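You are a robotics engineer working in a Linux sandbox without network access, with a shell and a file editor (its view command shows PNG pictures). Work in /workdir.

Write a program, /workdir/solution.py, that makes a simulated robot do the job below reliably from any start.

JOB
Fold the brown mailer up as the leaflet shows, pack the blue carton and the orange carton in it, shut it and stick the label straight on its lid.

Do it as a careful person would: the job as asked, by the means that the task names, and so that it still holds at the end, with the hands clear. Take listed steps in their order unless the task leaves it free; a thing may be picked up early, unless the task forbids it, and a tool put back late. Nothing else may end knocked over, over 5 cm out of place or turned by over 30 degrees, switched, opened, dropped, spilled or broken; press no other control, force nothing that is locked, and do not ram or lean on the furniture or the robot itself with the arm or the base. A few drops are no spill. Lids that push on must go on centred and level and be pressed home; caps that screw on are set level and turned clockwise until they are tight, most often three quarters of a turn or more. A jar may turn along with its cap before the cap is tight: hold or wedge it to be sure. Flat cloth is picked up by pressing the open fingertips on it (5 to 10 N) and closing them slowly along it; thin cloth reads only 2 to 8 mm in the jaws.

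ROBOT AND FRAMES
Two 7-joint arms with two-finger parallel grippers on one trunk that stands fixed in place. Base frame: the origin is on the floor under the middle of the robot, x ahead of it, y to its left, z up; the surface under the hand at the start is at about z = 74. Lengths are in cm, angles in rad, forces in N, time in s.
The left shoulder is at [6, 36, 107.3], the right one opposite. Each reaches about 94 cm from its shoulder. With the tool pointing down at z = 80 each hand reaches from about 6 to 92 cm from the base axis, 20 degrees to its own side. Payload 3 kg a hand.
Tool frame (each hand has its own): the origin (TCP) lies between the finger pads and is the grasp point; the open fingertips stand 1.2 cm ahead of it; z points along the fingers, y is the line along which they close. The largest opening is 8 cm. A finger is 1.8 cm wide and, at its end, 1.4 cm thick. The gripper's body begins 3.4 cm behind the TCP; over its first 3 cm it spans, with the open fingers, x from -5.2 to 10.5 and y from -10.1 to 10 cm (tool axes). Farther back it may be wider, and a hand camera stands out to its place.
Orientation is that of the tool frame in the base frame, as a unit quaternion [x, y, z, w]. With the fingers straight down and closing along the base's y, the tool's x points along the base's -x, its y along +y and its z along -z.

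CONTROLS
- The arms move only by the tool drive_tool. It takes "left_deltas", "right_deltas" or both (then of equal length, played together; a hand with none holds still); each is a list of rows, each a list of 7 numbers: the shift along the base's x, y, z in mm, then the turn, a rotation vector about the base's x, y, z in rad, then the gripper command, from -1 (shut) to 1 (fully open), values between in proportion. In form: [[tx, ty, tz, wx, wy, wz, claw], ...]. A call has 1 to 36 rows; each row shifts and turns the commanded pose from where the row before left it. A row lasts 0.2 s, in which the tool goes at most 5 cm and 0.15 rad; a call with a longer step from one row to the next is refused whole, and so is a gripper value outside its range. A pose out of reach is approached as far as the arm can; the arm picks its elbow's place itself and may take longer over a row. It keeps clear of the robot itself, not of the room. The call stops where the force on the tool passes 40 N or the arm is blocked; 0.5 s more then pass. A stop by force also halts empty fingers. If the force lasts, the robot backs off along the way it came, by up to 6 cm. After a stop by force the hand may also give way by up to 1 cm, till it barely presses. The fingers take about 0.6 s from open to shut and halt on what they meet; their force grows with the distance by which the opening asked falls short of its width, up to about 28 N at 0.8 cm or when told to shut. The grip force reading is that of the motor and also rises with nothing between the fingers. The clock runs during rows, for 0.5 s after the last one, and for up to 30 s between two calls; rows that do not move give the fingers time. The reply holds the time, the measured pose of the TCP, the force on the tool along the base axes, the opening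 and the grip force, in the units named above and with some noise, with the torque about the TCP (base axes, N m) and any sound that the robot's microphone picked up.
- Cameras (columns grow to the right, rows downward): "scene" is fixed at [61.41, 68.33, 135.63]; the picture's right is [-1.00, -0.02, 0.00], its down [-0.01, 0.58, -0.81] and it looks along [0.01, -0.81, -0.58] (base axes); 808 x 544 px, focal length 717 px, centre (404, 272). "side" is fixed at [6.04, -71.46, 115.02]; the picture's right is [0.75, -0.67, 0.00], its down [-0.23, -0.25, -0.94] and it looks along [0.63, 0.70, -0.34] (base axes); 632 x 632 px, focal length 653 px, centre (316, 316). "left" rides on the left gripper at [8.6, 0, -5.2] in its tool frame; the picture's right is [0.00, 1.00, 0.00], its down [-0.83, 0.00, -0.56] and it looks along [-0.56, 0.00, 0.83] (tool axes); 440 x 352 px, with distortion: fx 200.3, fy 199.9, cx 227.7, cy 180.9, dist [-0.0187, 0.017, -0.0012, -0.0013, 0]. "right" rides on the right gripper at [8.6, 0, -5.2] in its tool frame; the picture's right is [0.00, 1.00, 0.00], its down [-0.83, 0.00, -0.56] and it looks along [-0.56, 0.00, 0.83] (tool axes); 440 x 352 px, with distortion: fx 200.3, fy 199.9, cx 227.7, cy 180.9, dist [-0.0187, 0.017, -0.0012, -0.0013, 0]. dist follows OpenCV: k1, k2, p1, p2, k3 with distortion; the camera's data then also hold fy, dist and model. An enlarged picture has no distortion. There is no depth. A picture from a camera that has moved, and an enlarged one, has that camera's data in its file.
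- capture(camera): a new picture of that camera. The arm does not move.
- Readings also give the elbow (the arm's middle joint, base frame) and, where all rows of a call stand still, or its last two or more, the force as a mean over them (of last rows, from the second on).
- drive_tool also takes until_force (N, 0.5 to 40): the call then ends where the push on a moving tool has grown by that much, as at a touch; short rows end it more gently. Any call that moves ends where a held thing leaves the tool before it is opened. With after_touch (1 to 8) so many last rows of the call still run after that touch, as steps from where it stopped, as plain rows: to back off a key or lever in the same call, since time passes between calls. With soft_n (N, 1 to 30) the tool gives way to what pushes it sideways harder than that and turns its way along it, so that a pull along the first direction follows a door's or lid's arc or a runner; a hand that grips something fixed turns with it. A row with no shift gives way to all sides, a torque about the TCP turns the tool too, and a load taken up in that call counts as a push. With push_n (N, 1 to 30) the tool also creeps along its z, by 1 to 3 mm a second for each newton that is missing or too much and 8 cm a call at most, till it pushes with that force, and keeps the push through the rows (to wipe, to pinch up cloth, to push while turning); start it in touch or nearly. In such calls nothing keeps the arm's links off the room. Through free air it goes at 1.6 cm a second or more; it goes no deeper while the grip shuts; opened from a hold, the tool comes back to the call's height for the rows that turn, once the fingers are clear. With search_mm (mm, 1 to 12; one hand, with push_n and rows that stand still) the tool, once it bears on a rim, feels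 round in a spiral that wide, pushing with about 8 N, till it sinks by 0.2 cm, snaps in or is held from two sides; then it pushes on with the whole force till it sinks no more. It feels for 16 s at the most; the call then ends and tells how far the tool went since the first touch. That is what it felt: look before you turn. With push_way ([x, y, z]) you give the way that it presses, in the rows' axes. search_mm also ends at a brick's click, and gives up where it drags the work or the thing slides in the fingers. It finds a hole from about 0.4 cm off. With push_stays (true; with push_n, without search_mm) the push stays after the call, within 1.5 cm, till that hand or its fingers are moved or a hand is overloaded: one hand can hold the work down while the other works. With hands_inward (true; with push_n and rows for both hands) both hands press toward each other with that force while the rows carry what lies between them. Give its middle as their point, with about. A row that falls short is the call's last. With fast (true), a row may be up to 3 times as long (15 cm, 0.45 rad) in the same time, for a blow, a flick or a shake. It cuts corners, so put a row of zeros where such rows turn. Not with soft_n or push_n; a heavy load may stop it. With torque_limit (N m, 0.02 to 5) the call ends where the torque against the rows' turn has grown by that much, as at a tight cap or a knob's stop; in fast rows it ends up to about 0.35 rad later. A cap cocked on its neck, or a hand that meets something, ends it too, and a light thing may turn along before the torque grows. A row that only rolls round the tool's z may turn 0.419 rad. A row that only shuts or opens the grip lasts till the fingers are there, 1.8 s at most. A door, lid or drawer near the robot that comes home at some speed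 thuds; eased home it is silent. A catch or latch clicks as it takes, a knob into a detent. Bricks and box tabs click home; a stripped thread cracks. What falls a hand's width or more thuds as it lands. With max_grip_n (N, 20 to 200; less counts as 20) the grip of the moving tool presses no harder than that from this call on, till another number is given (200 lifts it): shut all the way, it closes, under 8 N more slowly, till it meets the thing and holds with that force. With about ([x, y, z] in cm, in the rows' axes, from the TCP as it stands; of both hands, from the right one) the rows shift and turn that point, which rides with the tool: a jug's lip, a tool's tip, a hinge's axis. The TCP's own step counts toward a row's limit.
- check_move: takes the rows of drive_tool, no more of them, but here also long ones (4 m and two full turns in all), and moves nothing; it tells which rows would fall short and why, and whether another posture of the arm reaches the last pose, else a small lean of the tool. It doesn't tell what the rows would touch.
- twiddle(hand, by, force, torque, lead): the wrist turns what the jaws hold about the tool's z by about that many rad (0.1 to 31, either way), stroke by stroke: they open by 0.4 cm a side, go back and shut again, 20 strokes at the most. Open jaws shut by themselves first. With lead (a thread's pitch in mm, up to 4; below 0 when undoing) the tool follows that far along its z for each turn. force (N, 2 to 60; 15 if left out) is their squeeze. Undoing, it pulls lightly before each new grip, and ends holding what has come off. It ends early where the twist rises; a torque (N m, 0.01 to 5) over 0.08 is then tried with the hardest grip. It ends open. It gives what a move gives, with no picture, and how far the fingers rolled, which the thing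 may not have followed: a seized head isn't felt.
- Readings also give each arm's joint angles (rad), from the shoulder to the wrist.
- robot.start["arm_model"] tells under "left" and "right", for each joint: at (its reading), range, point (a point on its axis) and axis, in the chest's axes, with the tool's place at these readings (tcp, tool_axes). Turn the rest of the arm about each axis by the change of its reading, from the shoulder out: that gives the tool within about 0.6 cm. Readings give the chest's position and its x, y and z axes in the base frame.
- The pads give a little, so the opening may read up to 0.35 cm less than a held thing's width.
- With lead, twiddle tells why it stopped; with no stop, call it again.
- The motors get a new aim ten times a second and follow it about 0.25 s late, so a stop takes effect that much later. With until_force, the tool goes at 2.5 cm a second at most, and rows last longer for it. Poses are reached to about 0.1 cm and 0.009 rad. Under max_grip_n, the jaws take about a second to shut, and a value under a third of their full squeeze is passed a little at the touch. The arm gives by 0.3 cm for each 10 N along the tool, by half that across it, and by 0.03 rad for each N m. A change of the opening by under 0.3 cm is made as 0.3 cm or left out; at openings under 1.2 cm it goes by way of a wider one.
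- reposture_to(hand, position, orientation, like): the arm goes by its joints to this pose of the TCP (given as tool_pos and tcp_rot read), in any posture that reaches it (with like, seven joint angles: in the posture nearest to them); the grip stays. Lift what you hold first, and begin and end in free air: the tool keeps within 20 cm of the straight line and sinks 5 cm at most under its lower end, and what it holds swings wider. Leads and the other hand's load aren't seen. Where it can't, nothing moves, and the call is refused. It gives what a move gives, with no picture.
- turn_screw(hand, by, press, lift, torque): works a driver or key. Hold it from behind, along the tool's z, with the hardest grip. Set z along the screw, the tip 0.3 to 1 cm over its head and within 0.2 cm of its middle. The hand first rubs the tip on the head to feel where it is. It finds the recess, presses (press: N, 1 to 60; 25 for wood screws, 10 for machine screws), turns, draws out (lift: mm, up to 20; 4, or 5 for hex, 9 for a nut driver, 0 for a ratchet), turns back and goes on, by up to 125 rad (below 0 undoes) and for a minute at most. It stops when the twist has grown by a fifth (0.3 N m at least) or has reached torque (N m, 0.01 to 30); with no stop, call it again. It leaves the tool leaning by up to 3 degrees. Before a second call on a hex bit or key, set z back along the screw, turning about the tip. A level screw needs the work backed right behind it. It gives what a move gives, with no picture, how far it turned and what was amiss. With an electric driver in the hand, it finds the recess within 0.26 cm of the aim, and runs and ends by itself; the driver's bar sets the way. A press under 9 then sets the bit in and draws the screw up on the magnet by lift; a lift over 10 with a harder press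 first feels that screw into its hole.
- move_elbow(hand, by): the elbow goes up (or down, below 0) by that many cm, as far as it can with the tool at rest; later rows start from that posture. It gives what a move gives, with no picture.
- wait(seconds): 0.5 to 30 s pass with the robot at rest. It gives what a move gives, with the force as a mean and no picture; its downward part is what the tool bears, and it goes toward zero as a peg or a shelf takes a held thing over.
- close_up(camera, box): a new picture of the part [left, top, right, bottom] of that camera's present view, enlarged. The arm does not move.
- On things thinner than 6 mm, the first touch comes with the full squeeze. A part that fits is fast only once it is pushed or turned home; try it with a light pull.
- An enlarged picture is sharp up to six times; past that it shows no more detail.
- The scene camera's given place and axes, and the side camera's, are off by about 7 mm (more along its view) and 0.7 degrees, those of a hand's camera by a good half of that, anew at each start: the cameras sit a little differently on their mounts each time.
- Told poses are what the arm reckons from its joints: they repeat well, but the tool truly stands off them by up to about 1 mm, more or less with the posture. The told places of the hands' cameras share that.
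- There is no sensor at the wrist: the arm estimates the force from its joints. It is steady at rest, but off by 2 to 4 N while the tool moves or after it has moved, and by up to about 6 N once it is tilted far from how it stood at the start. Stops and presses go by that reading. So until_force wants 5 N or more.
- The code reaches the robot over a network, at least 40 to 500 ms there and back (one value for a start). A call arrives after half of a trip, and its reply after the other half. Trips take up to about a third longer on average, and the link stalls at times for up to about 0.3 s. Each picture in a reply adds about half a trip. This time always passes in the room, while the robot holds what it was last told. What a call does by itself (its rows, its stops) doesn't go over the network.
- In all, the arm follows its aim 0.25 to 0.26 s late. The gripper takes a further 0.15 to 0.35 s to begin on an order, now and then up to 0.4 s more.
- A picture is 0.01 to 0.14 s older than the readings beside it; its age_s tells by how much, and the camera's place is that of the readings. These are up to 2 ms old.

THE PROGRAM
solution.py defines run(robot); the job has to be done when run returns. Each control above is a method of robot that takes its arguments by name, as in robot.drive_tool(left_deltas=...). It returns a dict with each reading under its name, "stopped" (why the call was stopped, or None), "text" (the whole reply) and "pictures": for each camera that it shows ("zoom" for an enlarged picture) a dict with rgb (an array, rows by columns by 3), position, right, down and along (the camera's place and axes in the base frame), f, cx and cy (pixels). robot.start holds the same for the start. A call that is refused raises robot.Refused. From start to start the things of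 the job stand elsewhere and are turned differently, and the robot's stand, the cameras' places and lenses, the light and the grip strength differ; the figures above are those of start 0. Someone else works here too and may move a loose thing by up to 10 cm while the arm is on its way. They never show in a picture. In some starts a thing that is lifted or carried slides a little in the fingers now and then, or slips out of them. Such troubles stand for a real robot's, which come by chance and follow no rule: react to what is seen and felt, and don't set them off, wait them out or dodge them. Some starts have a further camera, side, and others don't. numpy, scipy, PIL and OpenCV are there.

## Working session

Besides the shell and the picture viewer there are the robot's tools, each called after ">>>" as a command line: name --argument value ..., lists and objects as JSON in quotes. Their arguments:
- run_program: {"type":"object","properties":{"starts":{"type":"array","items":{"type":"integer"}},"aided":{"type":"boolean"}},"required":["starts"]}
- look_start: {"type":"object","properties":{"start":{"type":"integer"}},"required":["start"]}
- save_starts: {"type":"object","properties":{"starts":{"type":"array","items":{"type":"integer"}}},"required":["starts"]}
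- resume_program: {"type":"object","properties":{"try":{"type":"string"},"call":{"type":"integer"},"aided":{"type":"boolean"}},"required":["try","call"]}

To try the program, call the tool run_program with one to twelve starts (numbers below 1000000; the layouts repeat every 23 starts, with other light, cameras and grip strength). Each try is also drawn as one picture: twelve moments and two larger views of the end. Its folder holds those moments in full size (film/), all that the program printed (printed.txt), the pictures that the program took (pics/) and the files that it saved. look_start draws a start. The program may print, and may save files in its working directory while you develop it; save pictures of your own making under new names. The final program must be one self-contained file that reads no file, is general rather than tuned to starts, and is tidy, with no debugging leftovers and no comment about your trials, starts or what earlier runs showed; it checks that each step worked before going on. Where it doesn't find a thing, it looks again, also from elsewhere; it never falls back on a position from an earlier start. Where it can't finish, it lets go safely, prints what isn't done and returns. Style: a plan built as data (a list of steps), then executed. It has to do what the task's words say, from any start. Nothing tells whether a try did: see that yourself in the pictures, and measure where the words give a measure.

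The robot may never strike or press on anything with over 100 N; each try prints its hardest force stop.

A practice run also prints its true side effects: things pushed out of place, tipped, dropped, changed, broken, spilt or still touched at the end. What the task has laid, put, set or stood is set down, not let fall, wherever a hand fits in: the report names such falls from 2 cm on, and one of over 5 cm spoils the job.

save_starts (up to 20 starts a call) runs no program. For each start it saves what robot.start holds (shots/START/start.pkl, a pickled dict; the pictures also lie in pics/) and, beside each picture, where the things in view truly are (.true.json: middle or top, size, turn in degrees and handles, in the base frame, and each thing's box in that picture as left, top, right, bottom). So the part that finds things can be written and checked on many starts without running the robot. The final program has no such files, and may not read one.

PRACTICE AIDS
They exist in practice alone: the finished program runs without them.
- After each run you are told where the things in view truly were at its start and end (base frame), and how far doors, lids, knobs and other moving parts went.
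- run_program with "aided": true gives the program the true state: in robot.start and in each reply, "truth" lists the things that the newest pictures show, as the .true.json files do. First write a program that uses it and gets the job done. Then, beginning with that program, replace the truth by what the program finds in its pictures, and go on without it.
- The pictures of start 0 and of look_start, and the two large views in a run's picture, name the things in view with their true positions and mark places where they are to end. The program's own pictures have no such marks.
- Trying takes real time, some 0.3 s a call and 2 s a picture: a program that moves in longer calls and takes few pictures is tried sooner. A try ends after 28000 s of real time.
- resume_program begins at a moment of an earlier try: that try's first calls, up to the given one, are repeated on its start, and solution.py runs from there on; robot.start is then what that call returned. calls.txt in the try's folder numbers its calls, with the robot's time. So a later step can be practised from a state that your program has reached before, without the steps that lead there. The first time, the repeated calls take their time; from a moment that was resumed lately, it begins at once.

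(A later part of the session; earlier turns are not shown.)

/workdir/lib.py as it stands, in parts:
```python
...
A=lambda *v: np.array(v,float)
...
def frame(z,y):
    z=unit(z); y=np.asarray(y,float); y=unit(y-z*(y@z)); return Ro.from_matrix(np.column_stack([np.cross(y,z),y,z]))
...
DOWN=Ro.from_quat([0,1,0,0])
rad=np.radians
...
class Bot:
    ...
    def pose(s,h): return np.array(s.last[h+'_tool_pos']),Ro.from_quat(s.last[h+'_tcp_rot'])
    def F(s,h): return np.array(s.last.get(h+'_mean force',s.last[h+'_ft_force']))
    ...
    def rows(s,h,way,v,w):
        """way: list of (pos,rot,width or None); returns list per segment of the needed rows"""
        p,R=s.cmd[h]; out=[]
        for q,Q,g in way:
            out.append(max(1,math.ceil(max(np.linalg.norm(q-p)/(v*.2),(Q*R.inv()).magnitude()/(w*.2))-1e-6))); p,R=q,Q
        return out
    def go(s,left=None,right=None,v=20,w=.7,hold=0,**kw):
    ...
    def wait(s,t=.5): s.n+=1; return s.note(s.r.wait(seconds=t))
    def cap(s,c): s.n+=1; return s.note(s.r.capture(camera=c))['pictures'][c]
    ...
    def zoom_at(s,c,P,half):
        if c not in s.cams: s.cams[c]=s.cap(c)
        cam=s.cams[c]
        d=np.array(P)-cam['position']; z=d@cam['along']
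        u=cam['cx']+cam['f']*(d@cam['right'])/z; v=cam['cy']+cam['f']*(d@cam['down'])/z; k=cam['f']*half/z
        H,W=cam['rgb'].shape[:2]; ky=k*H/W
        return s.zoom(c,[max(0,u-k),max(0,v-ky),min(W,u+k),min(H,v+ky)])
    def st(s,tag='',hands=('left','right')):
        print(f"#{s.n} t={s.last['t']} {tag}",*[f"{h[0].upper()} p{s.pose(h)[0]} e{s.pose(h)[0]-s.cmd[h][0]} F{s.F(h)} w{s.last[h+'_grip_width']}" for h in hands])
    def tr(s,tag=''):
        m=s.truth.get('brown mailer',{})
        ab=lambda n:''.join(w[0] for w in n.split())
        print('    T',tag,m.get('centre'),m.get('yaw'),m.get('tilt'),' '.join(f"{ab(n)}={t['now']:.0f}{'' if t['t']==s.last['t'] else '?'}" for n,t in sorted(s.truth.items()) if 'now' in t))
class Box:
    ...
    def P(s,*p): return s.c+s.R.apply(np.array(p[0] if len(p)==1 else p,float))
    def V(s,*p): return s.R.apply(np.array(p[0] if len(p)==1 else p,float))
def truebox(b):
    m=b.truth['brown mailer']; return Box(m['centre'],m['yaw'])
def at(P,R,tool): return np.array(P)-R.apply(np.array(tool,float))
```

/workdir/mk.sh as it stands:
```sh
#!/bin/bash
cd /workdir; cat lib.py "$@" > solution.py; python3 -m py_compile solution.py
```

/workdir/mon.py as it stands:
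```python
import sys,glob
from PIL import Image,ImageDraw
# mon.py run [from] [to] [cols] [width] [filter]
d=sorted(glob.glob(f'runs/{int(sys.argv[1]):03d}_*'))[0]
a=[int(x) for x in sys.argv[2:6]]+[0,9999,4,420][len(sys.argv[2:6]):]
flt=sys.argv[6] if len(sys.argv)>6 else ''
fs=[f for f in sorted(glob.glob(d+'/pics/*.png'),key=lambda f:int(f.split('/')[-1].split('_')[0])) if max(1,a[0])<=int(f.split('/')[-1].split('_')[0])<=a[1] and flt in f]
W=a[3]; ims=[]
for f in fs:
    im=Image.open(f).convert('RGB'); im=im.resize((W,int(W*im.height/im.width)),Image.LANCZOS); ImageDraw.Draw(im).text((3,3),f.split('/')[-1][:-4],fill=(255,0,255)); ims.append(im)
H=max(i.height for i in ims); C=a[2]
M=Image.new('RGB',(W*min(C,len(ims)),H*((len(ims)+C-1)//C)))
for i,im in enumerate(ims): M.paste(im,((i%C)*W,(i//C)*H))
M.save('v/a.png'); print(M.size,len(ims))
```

>>> run_program --starts '[2]' --aided true

```text
start 2: the program ran to its end; ended at 15 s after 25 calls; force stops 0; side effects: none; picture: runs/016_start2/film.png
truly, at the start (base frame, cm): brown mailer middle [58.9, -1.4, 74.1], turned -84.0 degrees; blue carton middle [77.7, -18.1, 75.1], turned 65.0 degrees; brown mailer inside top [59.3, -1.3, 74.3], turned -84.0 degrees; orange carton middle [58.6, -36.2, 75.1], turned 85.0 degrees; label middle [63.8, 31.1, 81.5], turned -115.0 degrees; brown mailer right front ear middle [52.2, -13.0, 74.1], turned to -0.0 degrees (shut 90.0, open 0.0); brown mailer right inner wall middle [60.7, -18.7, 74.1], turned to 0.0 degrees (shut 90.0, open 0.0); brown mailer right wall top middle [60.4, -15.8, 74.1], turned to 0.0 degrees (shut 90.0, open 0.0); brown mailer right outer wall middle [60.1, -12.8, 74.1], turned to -0.0 degrees (shut 90.0, open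 0.0); label feeder middle [67.9, 29.1, 77.7], turned -115.0 degrees; brown mailer front wall middle [50.9, -2.2, 74.1], turned to 0.0 degrees (shut 90.0, open 0.0); brown mailer right back ear middle [67.9, -11.3, 74.1], turned to 0.0 degrees (shut 90.0, open 0.0); brown mailer left inner wall middle [57.0, 15.9, 74.1], turned to 0.0 degrees (shut 90.0, open 0.0); brown mailer back wall middle [66.9, -0.5, 74.1], turned to -0.0 degrees (shut 90.0, open 0.0); brown mailer left wall top middle [57.3, 13.0, 74.1], turned to 0.0 degrees (shut 90.0, open 0.0); brown mailer left back ear middle [65.6, 10.3, 74.1], turned to 0.0 degrees (shut 90.0, open 0.0)
truly, at the end (base frame, cm): brown mailer middle [58.9, -1.4, 74.1], turned -84.0 degrees; blue carton middle [77.7, -18.1, 75.1], turned 65.0 degrees; brown mailer inside top [59.3, -1.3, 74.3], turned -84.0 degrees; orange carton middle [58.6, -36.2, 75.1], turned 85.0 degrees; label middle [63.8, 31.1, 81.5], turned -115.0 degrees; brown mailer right front ear middle [52.2, -13.0, 74.1], turned to -0.0 degrees (shut 90.0, open 0.0); brown mailer front wall middle [50.9, -2.2, 74.1], turned to 0.0 degrees (shut 90.0, open 0.0); brown mailer right outer wall middle [60.1, -12.8, 74.1], turned to -0.0 degrees (shut 90.0, open 0.0); brown mailer right wall top middle [60.4, -15.8, 74.1], turned to 0.0 degrees (shut 90.0, open 0.0); brown mailer left front ear middle [49.8, 8.6, 74.1], turned to -0.0 degrees (shut 90.0, open 0.0); brown mailer right inner wall middle [60.7, -18.7, 74.1], turned to 0.0 degrees (shut 90.0, open 0.0); brown mailer left outer wall middle [57.6, 10.1, 74.1], turned to -0.0 degrees (shut 90.0, open 0.0); brown mailer right back ear middle [67.9, -11.3, 74.1], turned to 0.0 degrees (shut 90.0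, open 0.0); brown mailer back wall middle [66.9, -0.5, 74.1], turned to -0.0 degrees (shut 90.0, open 0.0); brown mailer left wall top middle [57.3, 13.0, 74.1], turned to 0.0 degrees (shut 90.0, open 0.0); brown mailer left inner wall middle [57.0, 15.9, 74.1], turned to 0.0 degrees (shut 90.0, open 0.0)
truly, parts that move: brown mailer right front ear turns from 90 (shut) to 0 (open) degrees: -0 at the start, -0 to -0 on the way, -0 at the end; brown mailer right inner wall turns from 90 (shut) to 0 (open) degrees: 0 at the start, 0 to 0 on the way, 0 at the end; brown mailer right wall top turns from 90 (shut) to 0 (open) degrees: 0 at the start, 0 to 0 on the way, 0 at the end; brown mailer right outer wall turns from 90 (shut) to 0 (open) degrees: -0 at the start, -0 to -0 on the way, -0 at the end; brown mailer front wall turns from 90 (shut) to 0 (open) degrees: 0 at the start, 0 to 0 on the way, 0 at the end; brown mailer right back ear turns from 90 (shut) to 0 (open) degrees: 0 at the start, 0 to 0 on the way, 0 at the end; brown mailer left inner wall turns from 90 (shut) to 0 (open) degrees: 0 at the start, 0 to 0 on the way, 0 at the end; brown mailer back wall turns from 90 (shut) to 0 (open) degrees: -0 at the start, -0 to -0 on the way, -0 at the end
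 by [0.0, 0.
camR 50 -10 30 every row is in reach
camR 50 -10 50 every row is in reach
camR 50 -10 70 every row is in reach
camR 50 -10 90 every row is in reach
camL 42 -10 30 every row is in reach
camL 42 -10 50 every row is in reach
camL 42 -10 70 right hand would fall short: row 3 (row 3: the arm would meet the robot's body; short by 3.1 cm and 0.279 rad; another posture of the arm reaches the last pose)
camL 42 -10 90 right hand would fall short: row 3 (row 3: the arm would meet the robot's body; short by 5.0 cm and 0.576 rad; no clear posture reaches the last pose from here; it does with the tool turned by [0.0, 0
camL 50 -10 30 every row is in reach
camL 50 -10 50 every row is in reach
camL 50 -10 70 right hand would fall short: row 3 (row 3: joint 2, 5 at its end (1 is at the shoulder); short by 1.1 cm and 0.105 rad; another posture of the arm reaches the last pose)
camL 50 -10 90 right hand would fall short: row 3 (row 3: joint 2, 5 at its end (1 is at the shoulder); short by 3.6 cm and 0.401 rad; another posture of the arm reaches the last pose)
camUp 42 50 every row is in reach
camUp 42 70 every row is in reach
camUp 42 90 right hand would fall short: row 2 (row 2: the arm would meet the robot's body; short by 3.1 cm and 0.332 rad; no clear posture reaches the last pose from here; it does with the tool turned by [0.0, 0
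camUp 50 50 every row is in reach
camUp 50 70 right hand would fall short: row 2 (row 2: joint 2, 5 at its end (1 is at the shoulder); short by 1.1 cm and 0.105 rad; another posture of the arm reaches the last pose)
camUp 50 90 right hand would fall short: row 2 (row 2: joint 2, 5 at its end (1 is at the shoulder); short by 3.6 cm and 0.401 rad; another posture of the arm reaches the last pose)
[0.466, 0.0, 0.162, 2.583, -0.01, 0.557, -0.935]
0]
left_ft_force: [-0.3, -0.2, 0.1]
left_moment: [-0.14, 0.02, 0.0]
left_grip_width: 8.01
left_grasp_force: 0.1
left_joint angles: [-0.037, -0.293, -0.052, 2.447, -0.017, 0.988, -0.077]
left_elbow: [4.7, 36.4, 139.9]
right_tool_pos: [41.98, -9.91, 79.99]
right_tcp_rot: [-0.639, 0.64, -0.301, 0.302]
right_ft_force: [0.2, -2.8, 1.1]
right_moment: [0.29, -0.02, 0.05]
right_grip_width: 8.01
right_grasp_force: 0.0
right_joint angles: [0.74, 0.307, 0.012, 2.587, -2.206, 0.717, 1.311]
right_elbow: [18.79, -24.21, 134.91]
right joints allow a turn about the tool's z of: [0.698, -6.283]
chest position: [-0.0, -0.01, 107.29]
chest axes: [[1.0, 0.0, 0.0001], [0.0, 1.0, 0.0001], [-0.0001, -0.0001, 1.0]]
```

```bash
cd /workdir; head -14 runs/016_start2/printed.txt
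```

```text
camR 42 -10 30 every row is in reach
camR 42 -10 50 every row is in reach
camR 42 -10 70 every row is in reach
camR 42 -10 90 right hand would fall short: row 3 (row 3: the arm would meet the robot's body; short by 0.6 cm and 0.07 rad; no clear posture reaches the last pose from here; it does with the tool turned by [0.0, 0.
camR 50 -10 30 every row is in reach
camR 50 -10 50 every row is in reach
camR 50 -10 70 every row is in reach
camR 50 -10 90 every row is in reach
camL 42 -10 30 every row is in reach
camL 42 -10 50 every row is in reach
camL 42 -10 70 right hand would fall short: row 3 (row 3: the arm would meet the robot's body; short by 3.1 cm and 0.279 rad; another posture of the arm reaches the last pose)
camL 42 -10 90 right hand would fall short: row 3 (row 3: the arm would meet the robot's body; short by 5.0 cm and 0.576 rad; no clear posture reaches the last pose from here; it does with the tool turned by [0.0, 0
camL 50 -10 30 every row is in reach
camL 50 -10 50 every row is in reach
```

```bash
cd /workdir; cat runs/015_start2/calls.txt | head -6; cat > e4.py <<'EOF'
def run(robot):
    b=Bot(robot); b.cap('side'); B=truebox(b)
    b.go(left=([50,30,100],DOWN),right=([45,-12,92],None,8)); b.cap('side')
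    u=B.V(0,-1,0); ax=np.cross(u,[0,0,1]); R0=frame([0,0,-1],u)
    def fw(): return b.truth['front wall']['now']
    def p(a,w,side=0,ha=None,r=4.3):
        # TCP on the flap's mid plane at r; side=+1 keeps the outer pad on the flap, -1 the inner
        R=Ro.from_rotvec(ax*rad((a if ha is None else ha)-90))*R0
        C=B.P(3,-5.42-r*math.cos(rad(a)),.15+r*math.sin(rad(a)))
        return at(C,R,[0,side*max(0,w/2-.15),0]),R,w
    q=p(-12,4,1,35,5.2); b.go(right=(q[0]+u*4+A(0,0,8),q[1],4)); b.go(right=(q[0]+u*4,q[1],4)); b.go(right=q,hold=2); b.st(); b.cap('side')
    if np.linalg.norm(b.pose('right')[0]-q[0])>1: return
    b.go(right=[p(5,4,1,35,5.0),p(20,4,1,35,4.7),p(35,4,1,35)],v=5,hold=2); b.tr(); b.zoom_at('side',B.P(3,-6,2),16)
    a0=35
    for a in (35,50,65,80,95,110,125,140):
        B=truebox(b)
        b.go(right=[p(a0,2,1),p(a0,0)],v=3,hold=1)
        b.go(right=[p(x,0) for x in np.linspace(a0,a,4)[1:]],v=5,w=.4); b.wait(.5); hi=fw(); F=b.F('right'); Mo=np.array(b.last['right_moment']); tl=b.truth['brown mailer']['tilt']; w=b.last['right_grip_width']
        if a in(35,110): b.zoom_at('side',B.P(3,-6,2),16)
        b.go(right=[p(a,2,0),p(a,7,-1 if a>70 else 0)],v=6,hold=2); lo=fw(); b.wait(2); 
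        print(a,hi,lo,fw(),(F-b.F('right')).round(1),(Mo-b.last['right_moment']).round(2),tl,w,b.truth['brown mailer']['centre'])
        a0=max(35,fw())
        if a<140: b.go(right=p(a0,5,0),v=5)
    for t in (5,10,20): b.wait(t); print(t,fw())
    b.cap('side'); b.tr()
EOF
./mk.sh e4.py
```

```text
1 3.2 s drive_tool
2 5.4 s drive_tool
3 8.4 s drive_tool
4 9.6 s drive_tool
5 10.0 s capture
6 11.8 s drive_tool
```

>>> resume_program --try "015_start2" --call 4 --aided true

```text
start 2: the program ran to its end; ended at 175 s after 63 calls; force stops 7, the hardest at 58 N; side effects: pk mailer back is still touched; picture: runs/017_start2/film.png
truly, at the start (base frame, cm): brown mailer middle [58.9, -1.4, 74.1], turned -84.0 degrees; blue carton middle [77.7, -18.1, 75.1], turned 65.0 degrees; brown mailer inside top [59.3, -1.3, 74.3], turned -84.0 degrees; orange carton middle [58.6, -36.2, 75.1], turned 85.0 degrees; label middle [63.8, 31.1, 81.5], turned -115.0 degrees; brown mailer right front ear middle [52.2, -13.0, 74.1], turned to -0.0 degrees (shut 90.0, open 0.0); brown mailer right inner wall middle [60.7, -18.7, 74.1], turned to 0.0 degrees (shut 90.0, open 0.0); brown mailer right wall top middle [60.4, -15.8, 74.1], turned to 0.0 degrees (shut 90.0, open 0.0); brown mailer right outer wall middle [60.1, -12.8, 74.1], turned to -0.0 degrees (shut 90.0, open 0.0); label feeder middle [67.9, 29.1, 77.7], turned -115.0 degrees; brown mailer front wall middle [50.9, -2.2, 74.1], turned to 0.0 degrees (shut 90.0, open 0.0); brown mailer right back ear middle [67.9, -11.3, 74.1], turned to 0.0 degrees (shut 90.0, open 0.0); brown mailer left inner wall middle [57.0, 15.9, 74.1], turned to 0.0 degrees (shut 90.0, open 0.0); brown mailer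 back wall middle [66.9, -0.5, 74.1], turned to -0.0 degrees (shut 90.0, open 0.0); brown mailer left wall top middle [57.3, 13.0, 74.1], turned to 0.0 degrees (shut 90.0, open 0.0); brown mailer left back ear middle [65.6, 10.3, 74.1], turned to 0.0 degrees (shut 90.0, open 0.0)
truly, at the end (base frame, cm): brown mailer middle [55.5, -1.2, 74.2], turned -83.0 degrees; blue carton middle [77.7, -18.1, 75.1], turned 65.0 degrees; brown mailer inside top [55.9, -1.1, 74.3], turned -83.0 degrees; orange carton middle [58.6, -36.2, 75.1], turned 85.0 degrees; label middle [63.8, 31.1, 81.5], turned -115.0 degrees; brown mailer front wall middle [47.5, -2.1, 74.2], turned to -0.1 degrees (shut 90.0, open 0.0); brown mailer right outer wall middle [56.9, -12.6, 74.2], turned to 0.1 degrees (shut 90.0, open 0.0); brown mailer right front ear middle [48.9, -12.9, 74.2], turned to 0.1 degrees (shut 90.0, open 0.0); brown mailer back wall middle [63.5, -0.2, 74.1], turned to 0.0 degrees (shut 90.0, open 0.0); brown mailer right wall top middle [57.2, -15.6, 74.2], turned to -0.0 degrees (shut 90.0, open 0.0); brown mailer right back ear middle [64.6, -11.0, 74.2], turned to 0.2 degrees (shut 90.0, open 0.0); brown mailer left outer wall middle [54.1, 10.2, 74.2], turned to 0.2 degrees (shut 90.0, open 0.0); brown mailer right inner wall middle [57.6, -18.5, 74.2], turned to -0.0 degrees (shut 90.0, open 0.0); brown mailer left front ear middle [46.3, 8.6, 74.2], turned to 0.0 degrees (shut 90.0, open 0.0); brown mailer left back ear middle [62.0, 10.5, 74.2], turned to 0.1 degrees (shut 90.0, open 0.0); brown mailer left wall top middle [53.7, 13.2, 74.2], turned to -0.1 degrees (shut 90.0, open 0.0)
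truly, parts that move: brown mailer right front ear turns from 90 (shut) to 0 (open) degrees: -0 at the start, -0 to 0.1 on the way, 0.1 at the end; brown mailer right inner wall turns from 90 (shut) to 0 (open) degrees: 0 at the start, 0 to 0 on the way, -0 at the end; brown mailer right wall top turns from 90 (shut) to 0 (open) degrees: 0 at the start, 0 to 0 on the way, -0 at the end; brown mailer right outer wall turns from 90 (shut) to 0 (open) degrees: -0 at the start, -0 to 0.3 on the way, 0.1 at the end; brown mailer front wall turns from 90 (shut) to 0 (open) degrees: 0 at the start, -0.3 to 11.3 on the way, -0.1 at the end; brown mailer right back ear turns from 90 (shut) to 0 (open) degrees: 0 at the start, 0 to 0.2 on the way, 0.2 at the end; brown mailer left inner wall turns from 90 (shut) to 0 (open) degrees: 0 at the start, 0 to 0 on the way, 0 at the end; brown mailer back wall turns from 90 (shut) to 0 (open) degrees: -0 at the start, -0 to 4.1 on the way, 0 at the end
#6 t=19.0  L p[ 49.87  30.   100.01] e[-0.13  0.    0.01] F[-0.68  0.33  0.07] w0.0 R p[40.29 -6.26 74.52] e[-0.03  0.01 -0.06] F[-1.33 -1.23  0.16] w3.98
    T  [50.9, -2.0, 75.7] -84.0 5 bw=1 fw=0 lbe=0 lfe=0 liw=0? llw=0? low=0 lwt=-0 rbe=0 rfe=0 riw=0 rlw=0? row=-0 rwt=-0
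35 11.3 0.1 0.1 [1.4 0.6 0.6] [ 0.01 -0.22 -0.22] 4 0.54 [52.3, -1.7, 74.2]
50 2.9 1.0 1.0 [-0.   0.1 -0.2] [-0.04 -0.03 -0.01] 6 0.31 [55.1, -1.3, 74.1]
  STOP 49.6 stopped in row 7 (right hand): the force on the tool passed its limit at 44 N (the readings are from after the stop); the commanded pose is now the measured one
65 1.0 1.0 1.0 [-0.1 -0.   0. ] [ 0.   -0.01 -0.01] 0 0.0 [55.1, -1.3, 74.1]
80 -0.1 -0.1 -0.1 [-1.8  1.7 -0.6] [-0.18 -0.18  0.12] 0 0.0 [55.3, -1.2, 74.2]
  STOP 74.3 stopped in row 6 (right hand): the force on the tool passed its limit at 58 N (the readings are from after the stop); the commanded pose is now the measured one
95 -0.1 -0.1 -0.1 [ 0.1 -0.7  0.4] [-0.12 -0.12 -0.04] 0 0.0 [55.3, -1.2, 74.2]
  STOP 89.7 stopped in row 8 (right hand): the force on the tool passed its limit at 49 N (the readings are from after the stop); the commanded pose is now the measured one
110 -0.1 -0.1 -0.1 [-1.2  0.6 -1.2] [ 0.17 -0.18 -0.1 ] 0 0.0 [55.3, -1.2, 74.2]
  STOP 106.3 stopped in row 10 (right hand): the force on the tool passed its limit at 54 N (the readings are from after the stop); the commanded pose is now the measured one
125 -0.1 0.2 0.2 [-1.6  0.3  0.3] [-0.27 -0.3  -0.04] 0 0.0 [55.4, -1.2, 74.2]
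  STOP 123.5 stopped in row 12 (right hand): the force on the tool passed its limit at 50 N (the readings are from after the stop); the commanded pose is now the measured one
  STOP 131.1 stopped in row 24 (right hand): the force on the tool passed its limit at 47 N (the readings are from after the stop); the commanded pose is now the measured one
  STOP 133.6 stopped in row 2 (right hand): the force on the tool passed its limit at 47 N (the readings are from after the stop); the commanded pose is now the measured one
140 -0.1 -0.1 -0.1 [ 1.1 -1.3 -0.2] [ 0.11 -0.08 -0.12] 0 0.0 [55.5, -1.2, 74.2]
5 -0.1
10 -0.1
20 -0.1
    T  [55.5, -1.2, 74.2] -83.0 0 bw=0 fw=-0 lbe=0 lfe=0 liw=0? llw=0? low=0 lwt=-0 rbe=0 rfe=0 riw=-0 rlw=0? row=0 rwt=-0
```

```bash
cd /workdir; python3 mon.py 17 0 22 3 520; ls runs/017_start2/pics | grep png | tr '\n' ' '
```

```text
(1560, 1040) 6
006_side.png 009_side.png 014_side.png 016_side.png 017_zoom.png 022_zoom.png 064_zoom.png 089_side.png 
```

View /workdir/v/a.png

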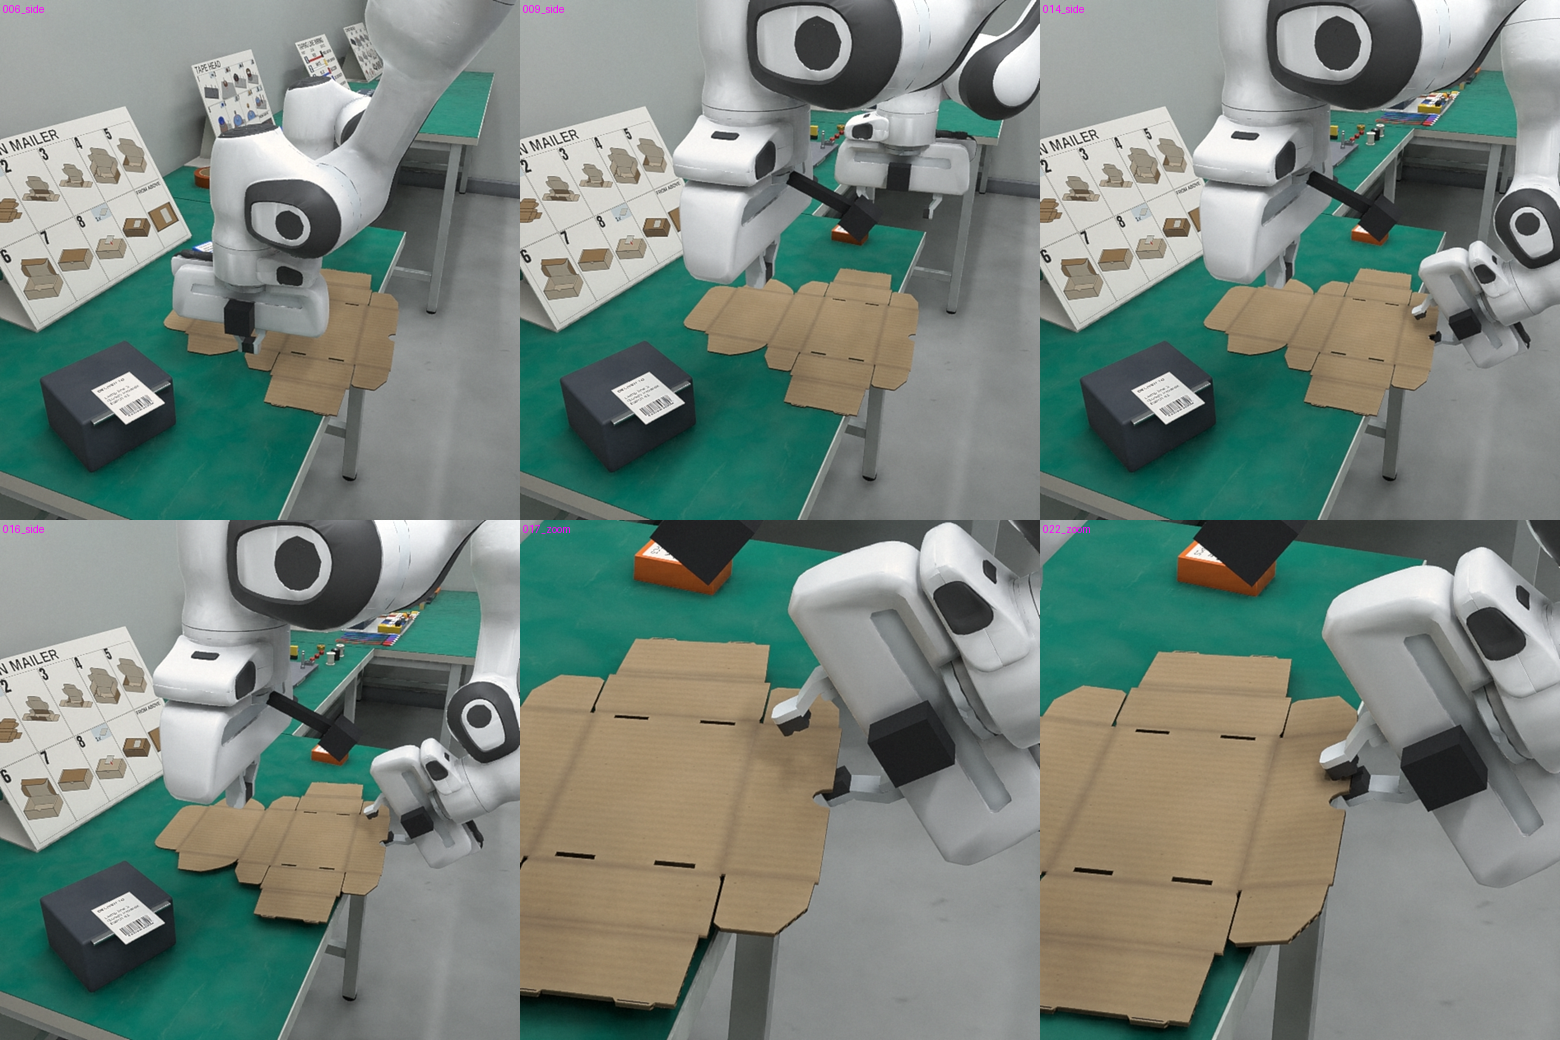

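```bash
cd /workdir
cat >> lib.py <<'EOF'
def chk(b,**ways):
    kw={}
    for h,way in ways.items():
        p,R=b.cmd[h]; rows=[]
        for e in way:
            q,Q=e[:2]; rows.append([*map(float,(np.array(q)-p)*10),*map(float,(Q*R.inv()).as_rotvec()),1]); p,R=np.array(q),Q
        kw[h+'_deltas']=rows
    b.n+=1
    return b.r.check_move(**kw)['text']
EOF
cat > e4.py <<'EOF'
def run(robot):
    b=Bot(robot); b.cap('side'); B=truebox(b)
    u=B.V(0,-1,0); ax=np.cross(u,[0,0,1]); R0=frame([0,0,-1],u)
    RL=frame(B.V(.57,0,-.82),B.V(0,-1,0))
    def lp(z,y,x=-7): return at(B.P(x,y,z),RL,[-.7,0,1.15]),RL,6
    b.go(left=lp(3,1,-7.5),right=([42,-14,88],None,8)); b.go(left=lp(-.25,1,-7.5),v=4,hold=2); b.st()
    def fw(): return b.truth['front wall']['now']
    def p(a):
        R=Ro.from_rotvec(ax*rad(np.interp(a,[0,50,90,140],[-35,-35,-10,0])))*R0
        r=np.interp(a,[0,20,60],[5.1,5.0,4.3]); h=np.interp(a,[20,60],[0.2,1.0])
        C=B.P(7.5,-5.42-r*math.cos(rad(a))-.15*math.sin(rad(a)),.15+r*math.sin(rad(a))-.15*math.cos(rad(a)))
        return at(C,R,[0,4,h]),R,8
    q=p(-12); way=[(q[0]+u*3+A(0,0,8),q[1],8),(q[0]+u*3,q[1],8),q]
    t=chk(b,right=way+[p(30),p(60),p(90),p(135)]); print(t)
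    b.go(right=way,hold=2); b.st(); b.cap('side')
    if np.linalg.norm(b.pose('right')[0]-q[0])>1: return
    a0=-12
    for a in (8,15,30,45,60,75,90,105,120,135):
        r=b.go(right=[p(x) for x in np.linspace(a0,a,5)[1:]],v=5,hold=2); hi=fw(); F=b.F('right'); FL=b.F('left'); tl=b.truth['brown mailer']['tilt']
        if a in(45,105): b.zoom_at('scene',B.P(3,-6,2),16)
        if r['stopped'] or hi<a-30: print(a,hi); b.cap('side'); return
        a0=max(-12,a-65); b.go(right=[p(x) for x in np.linspace(a,a0,6)[1:]],v=8); lo=fw(); b.wait(2); 
        print(a,hi,lo,fw(),(F-b.F('right')).round(1),(FL-b.F('left')).round(1),tl,b.truth['brown mailer']['centre'])
    for t in (5,10,20): b.wait(t); print(t,fw())
    b.cap('side'); b.tr()
EOF
./mk.sh e4.py
```

```text
(no output)
```

>>> resume_program --try "015_start2" --call 4 --aided true

```text
start 2: the program ran to its end; ended at 50 s after 22 calls; force stops 0; side effects: pk mailer is still touched; picture: runs/018_start2/film.png
truly, at the start (base frame, cm): brown mailer middle [58.9, -1.4, 74.1], turned -84.0 degrees; blue carton middle [77.7, -18.1, 75.1], turned 65.0 degrees; brown mailer inside top [59.3, -1.3, 74.3], turned -84.0 degrees; orange carton middle [58.6, -36.2, 75.1], turned 85.0 degrees; label middle [63.8, 31.1, 81.5], turned -115.0 degrees; brown mailer right front ear middle [52.2, -13.0, 74.1], turned to -0.0 degrees (shut 90.0, open 0.0); brown mailer right inner wall middle [60.7, -18.7, 74.1], turned to 0.0 degrees (shut 90.0, open 0.0); brown mailer right wall top middle [60.4, -15.8, 74.1], turned to 0.0 degrees (shut 90.0, open 0.0); brown mailer right outer wall middle [60.1, -12.8, 74.1], turned to -0.0 degrees (shut 90.0, open 0.0); label feeder middle [67.9,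 29.1, 77.7], turned -115.0 degrees; brown mailer front wall middle [50.9, -2.2, 74.1], turned to 0.0 degrees (shut 90.0, open 0.0); brown mailer right back ear middle [67.9, -11.3, 74.1], turned to 0.0 degrees (shut 90.0, open 0.0); brown mailer left inner wall middle [57.0, 15.9, 74.1], turned to 0.0 degrees (shut 90.0, open 0.0); brown mailer back wall middle [66.9, -0.5, 74.1], turned to -0.0 degrees (shut 90.0, open 0.0); brown mailer left wall top middle [57.3, 13.0, 74.1], turned to 0.0 degrees (shut 90.0, open 0.0); brown mailer left back ear middle [65.6, 10.3, 74.1], turned to 0.0 degrees (shut 90.0, open 0.0)
truly, at the end (base frame, cm): brown mailer middle [50.1, -2.3, 74.1], turned -81.0 degrees; blue carton middle [77.7, -18.1, 75.1], turned 65.0 degrees; brown mailer inside top [50.5, -2.2, 74.3], turned -81.0 degrees; orange carton middle [58.6, -36.2, 75.1], turned 85.0 degrees; label middle [63.8, 31.1, 81.5], turned -115.0 degrees; brown mailer left outer wall middle [48.4, 9.1, 74.2], turned to 0.8 degrees (shut 90.0, open 0.0); brown mailer left wall top middle [47.9, 12.0, 74.2], turned to -0.0 degrees (shut 90.0, open 0.0); brown mailer right front ear middle [43.9, -14.2, 74.2], turned to 0.1 degrees (shut 90.0, open 0.0); brown mailer left back ear middle [56.3, 9.6, 74.2], turned to 1.4 degrees (shut 90.0, open 0.0); brown mailer left front ear middle [40.7, 7.2, 74.2], turned to 0.1 degrees (shut 90.0, open 0.0); brown mailer right outer wall middle [51.9, -13.7, 74.2], turned to 0.0 degrees (shut 90.0, open 0.0); brown mailer front wall middle [42.2, -3.5, 74.2], turned to 2.1 degrees (shut 90.0, open 0.0); brown mailer left inner wall middle [47.5, 14.9, 74.3], turned to 0.0 degrees (shut 90.0, open 0.0); brown mailer back wall middle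 [58.1, -1.1, 74.2], turned to 0.1 degrees (shut 90.0, open 0.0); brown mailer right wall top middle [52.3, -16.6, 74.2], turned to -0.1 degrees (shut 90.0, open 0.0); brown mailer right inner wall middle [52.8, -19.5, 74.2], turned to -0.0 degrees (shut 90.0, open 0.0)
truly, parts that move: brown mailer right front ear turns from 90 (shut) to 0 (open) degrees: -0 at the start, -0 to 0.1 on the way, 0.1 at the end; brown mailer right inner wall turns from 90 (shut) to 0 (open) degrees: 0 at the start, 0 to 0 on the way, -0 at the end; brown mailer right wall top turns from 90 (shut) to 0 (open) degrees: 0 at the start, -0.1 to 0 on the way, -0.1 at the end; brown mailer right outer wall turns from 90 (shut) to 0 (open) degrees: -0 at the start, -0 to 0.2 on the way, 0 at the end; brown mailer front wall turns from 90 (shut) to 0 (open) degrees: 0 at the start, 0 to 15.3 on the way, 2.1 at the end; brown mailer right back ear turns from 90 (shut) to 0 (open) degrees: 0 at the start, 0 to 0.1 on the way, 0.1 at the end; brown mailer left inner wall turns from 90 (shut) to 0 (open) degrees: 0 at the start, 0 to 0 on the way, 0 at the end; brown mailer back wall turns from 90 (shut) to 0 (open) degrees: -0 at the start, -0 to 1.1 on the way, 0.1 at the end
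#3 t=14.2  L p[49.51  5.38 75.79] e[-0.09  0.04  0.7 ] F[-2.87  2.29 19.74] w6.04 R p[ 41.9  -14.05  88.04] e[-0.1  -0.05  0.04] F[-0.26 -0.14 -0.03] w7.97
every row is in reach
#5 t=17.6  L p[49.51  5.37 75.79] e[-0.09  0.03  0.7 ] F[-2.91  1.98 20.51] w6.04 R p[ 42.89 -10.57  75.44] e[-0.12 -0.06  0.04] F[-0.57 -1.16 -0.14] w7.97
8 4.8 1.3 1.3 [-3.4 -0.6 -3.8] [-0.3  0.2  0.1] 0 [49.5, -2.3, 74.1]
15 7.0 1.3 1.3 [-2.3 -1.2 -3.3] [-0.4  0.3  0.8] 2 [49.5, -2.3, 74.1]
30 11.3 1.1 1.1 [-7.8 -2.2 -3.4] [-1.5  0.3  2.4] 5 [49.7, -2.3, 74.1]
45 15.3 2.1 2.1 [-9.1 -8.1 -1.6] [-1.6  0.7  3. ] 7 [50.2, -2.3, 74.1]
60 2.1
```

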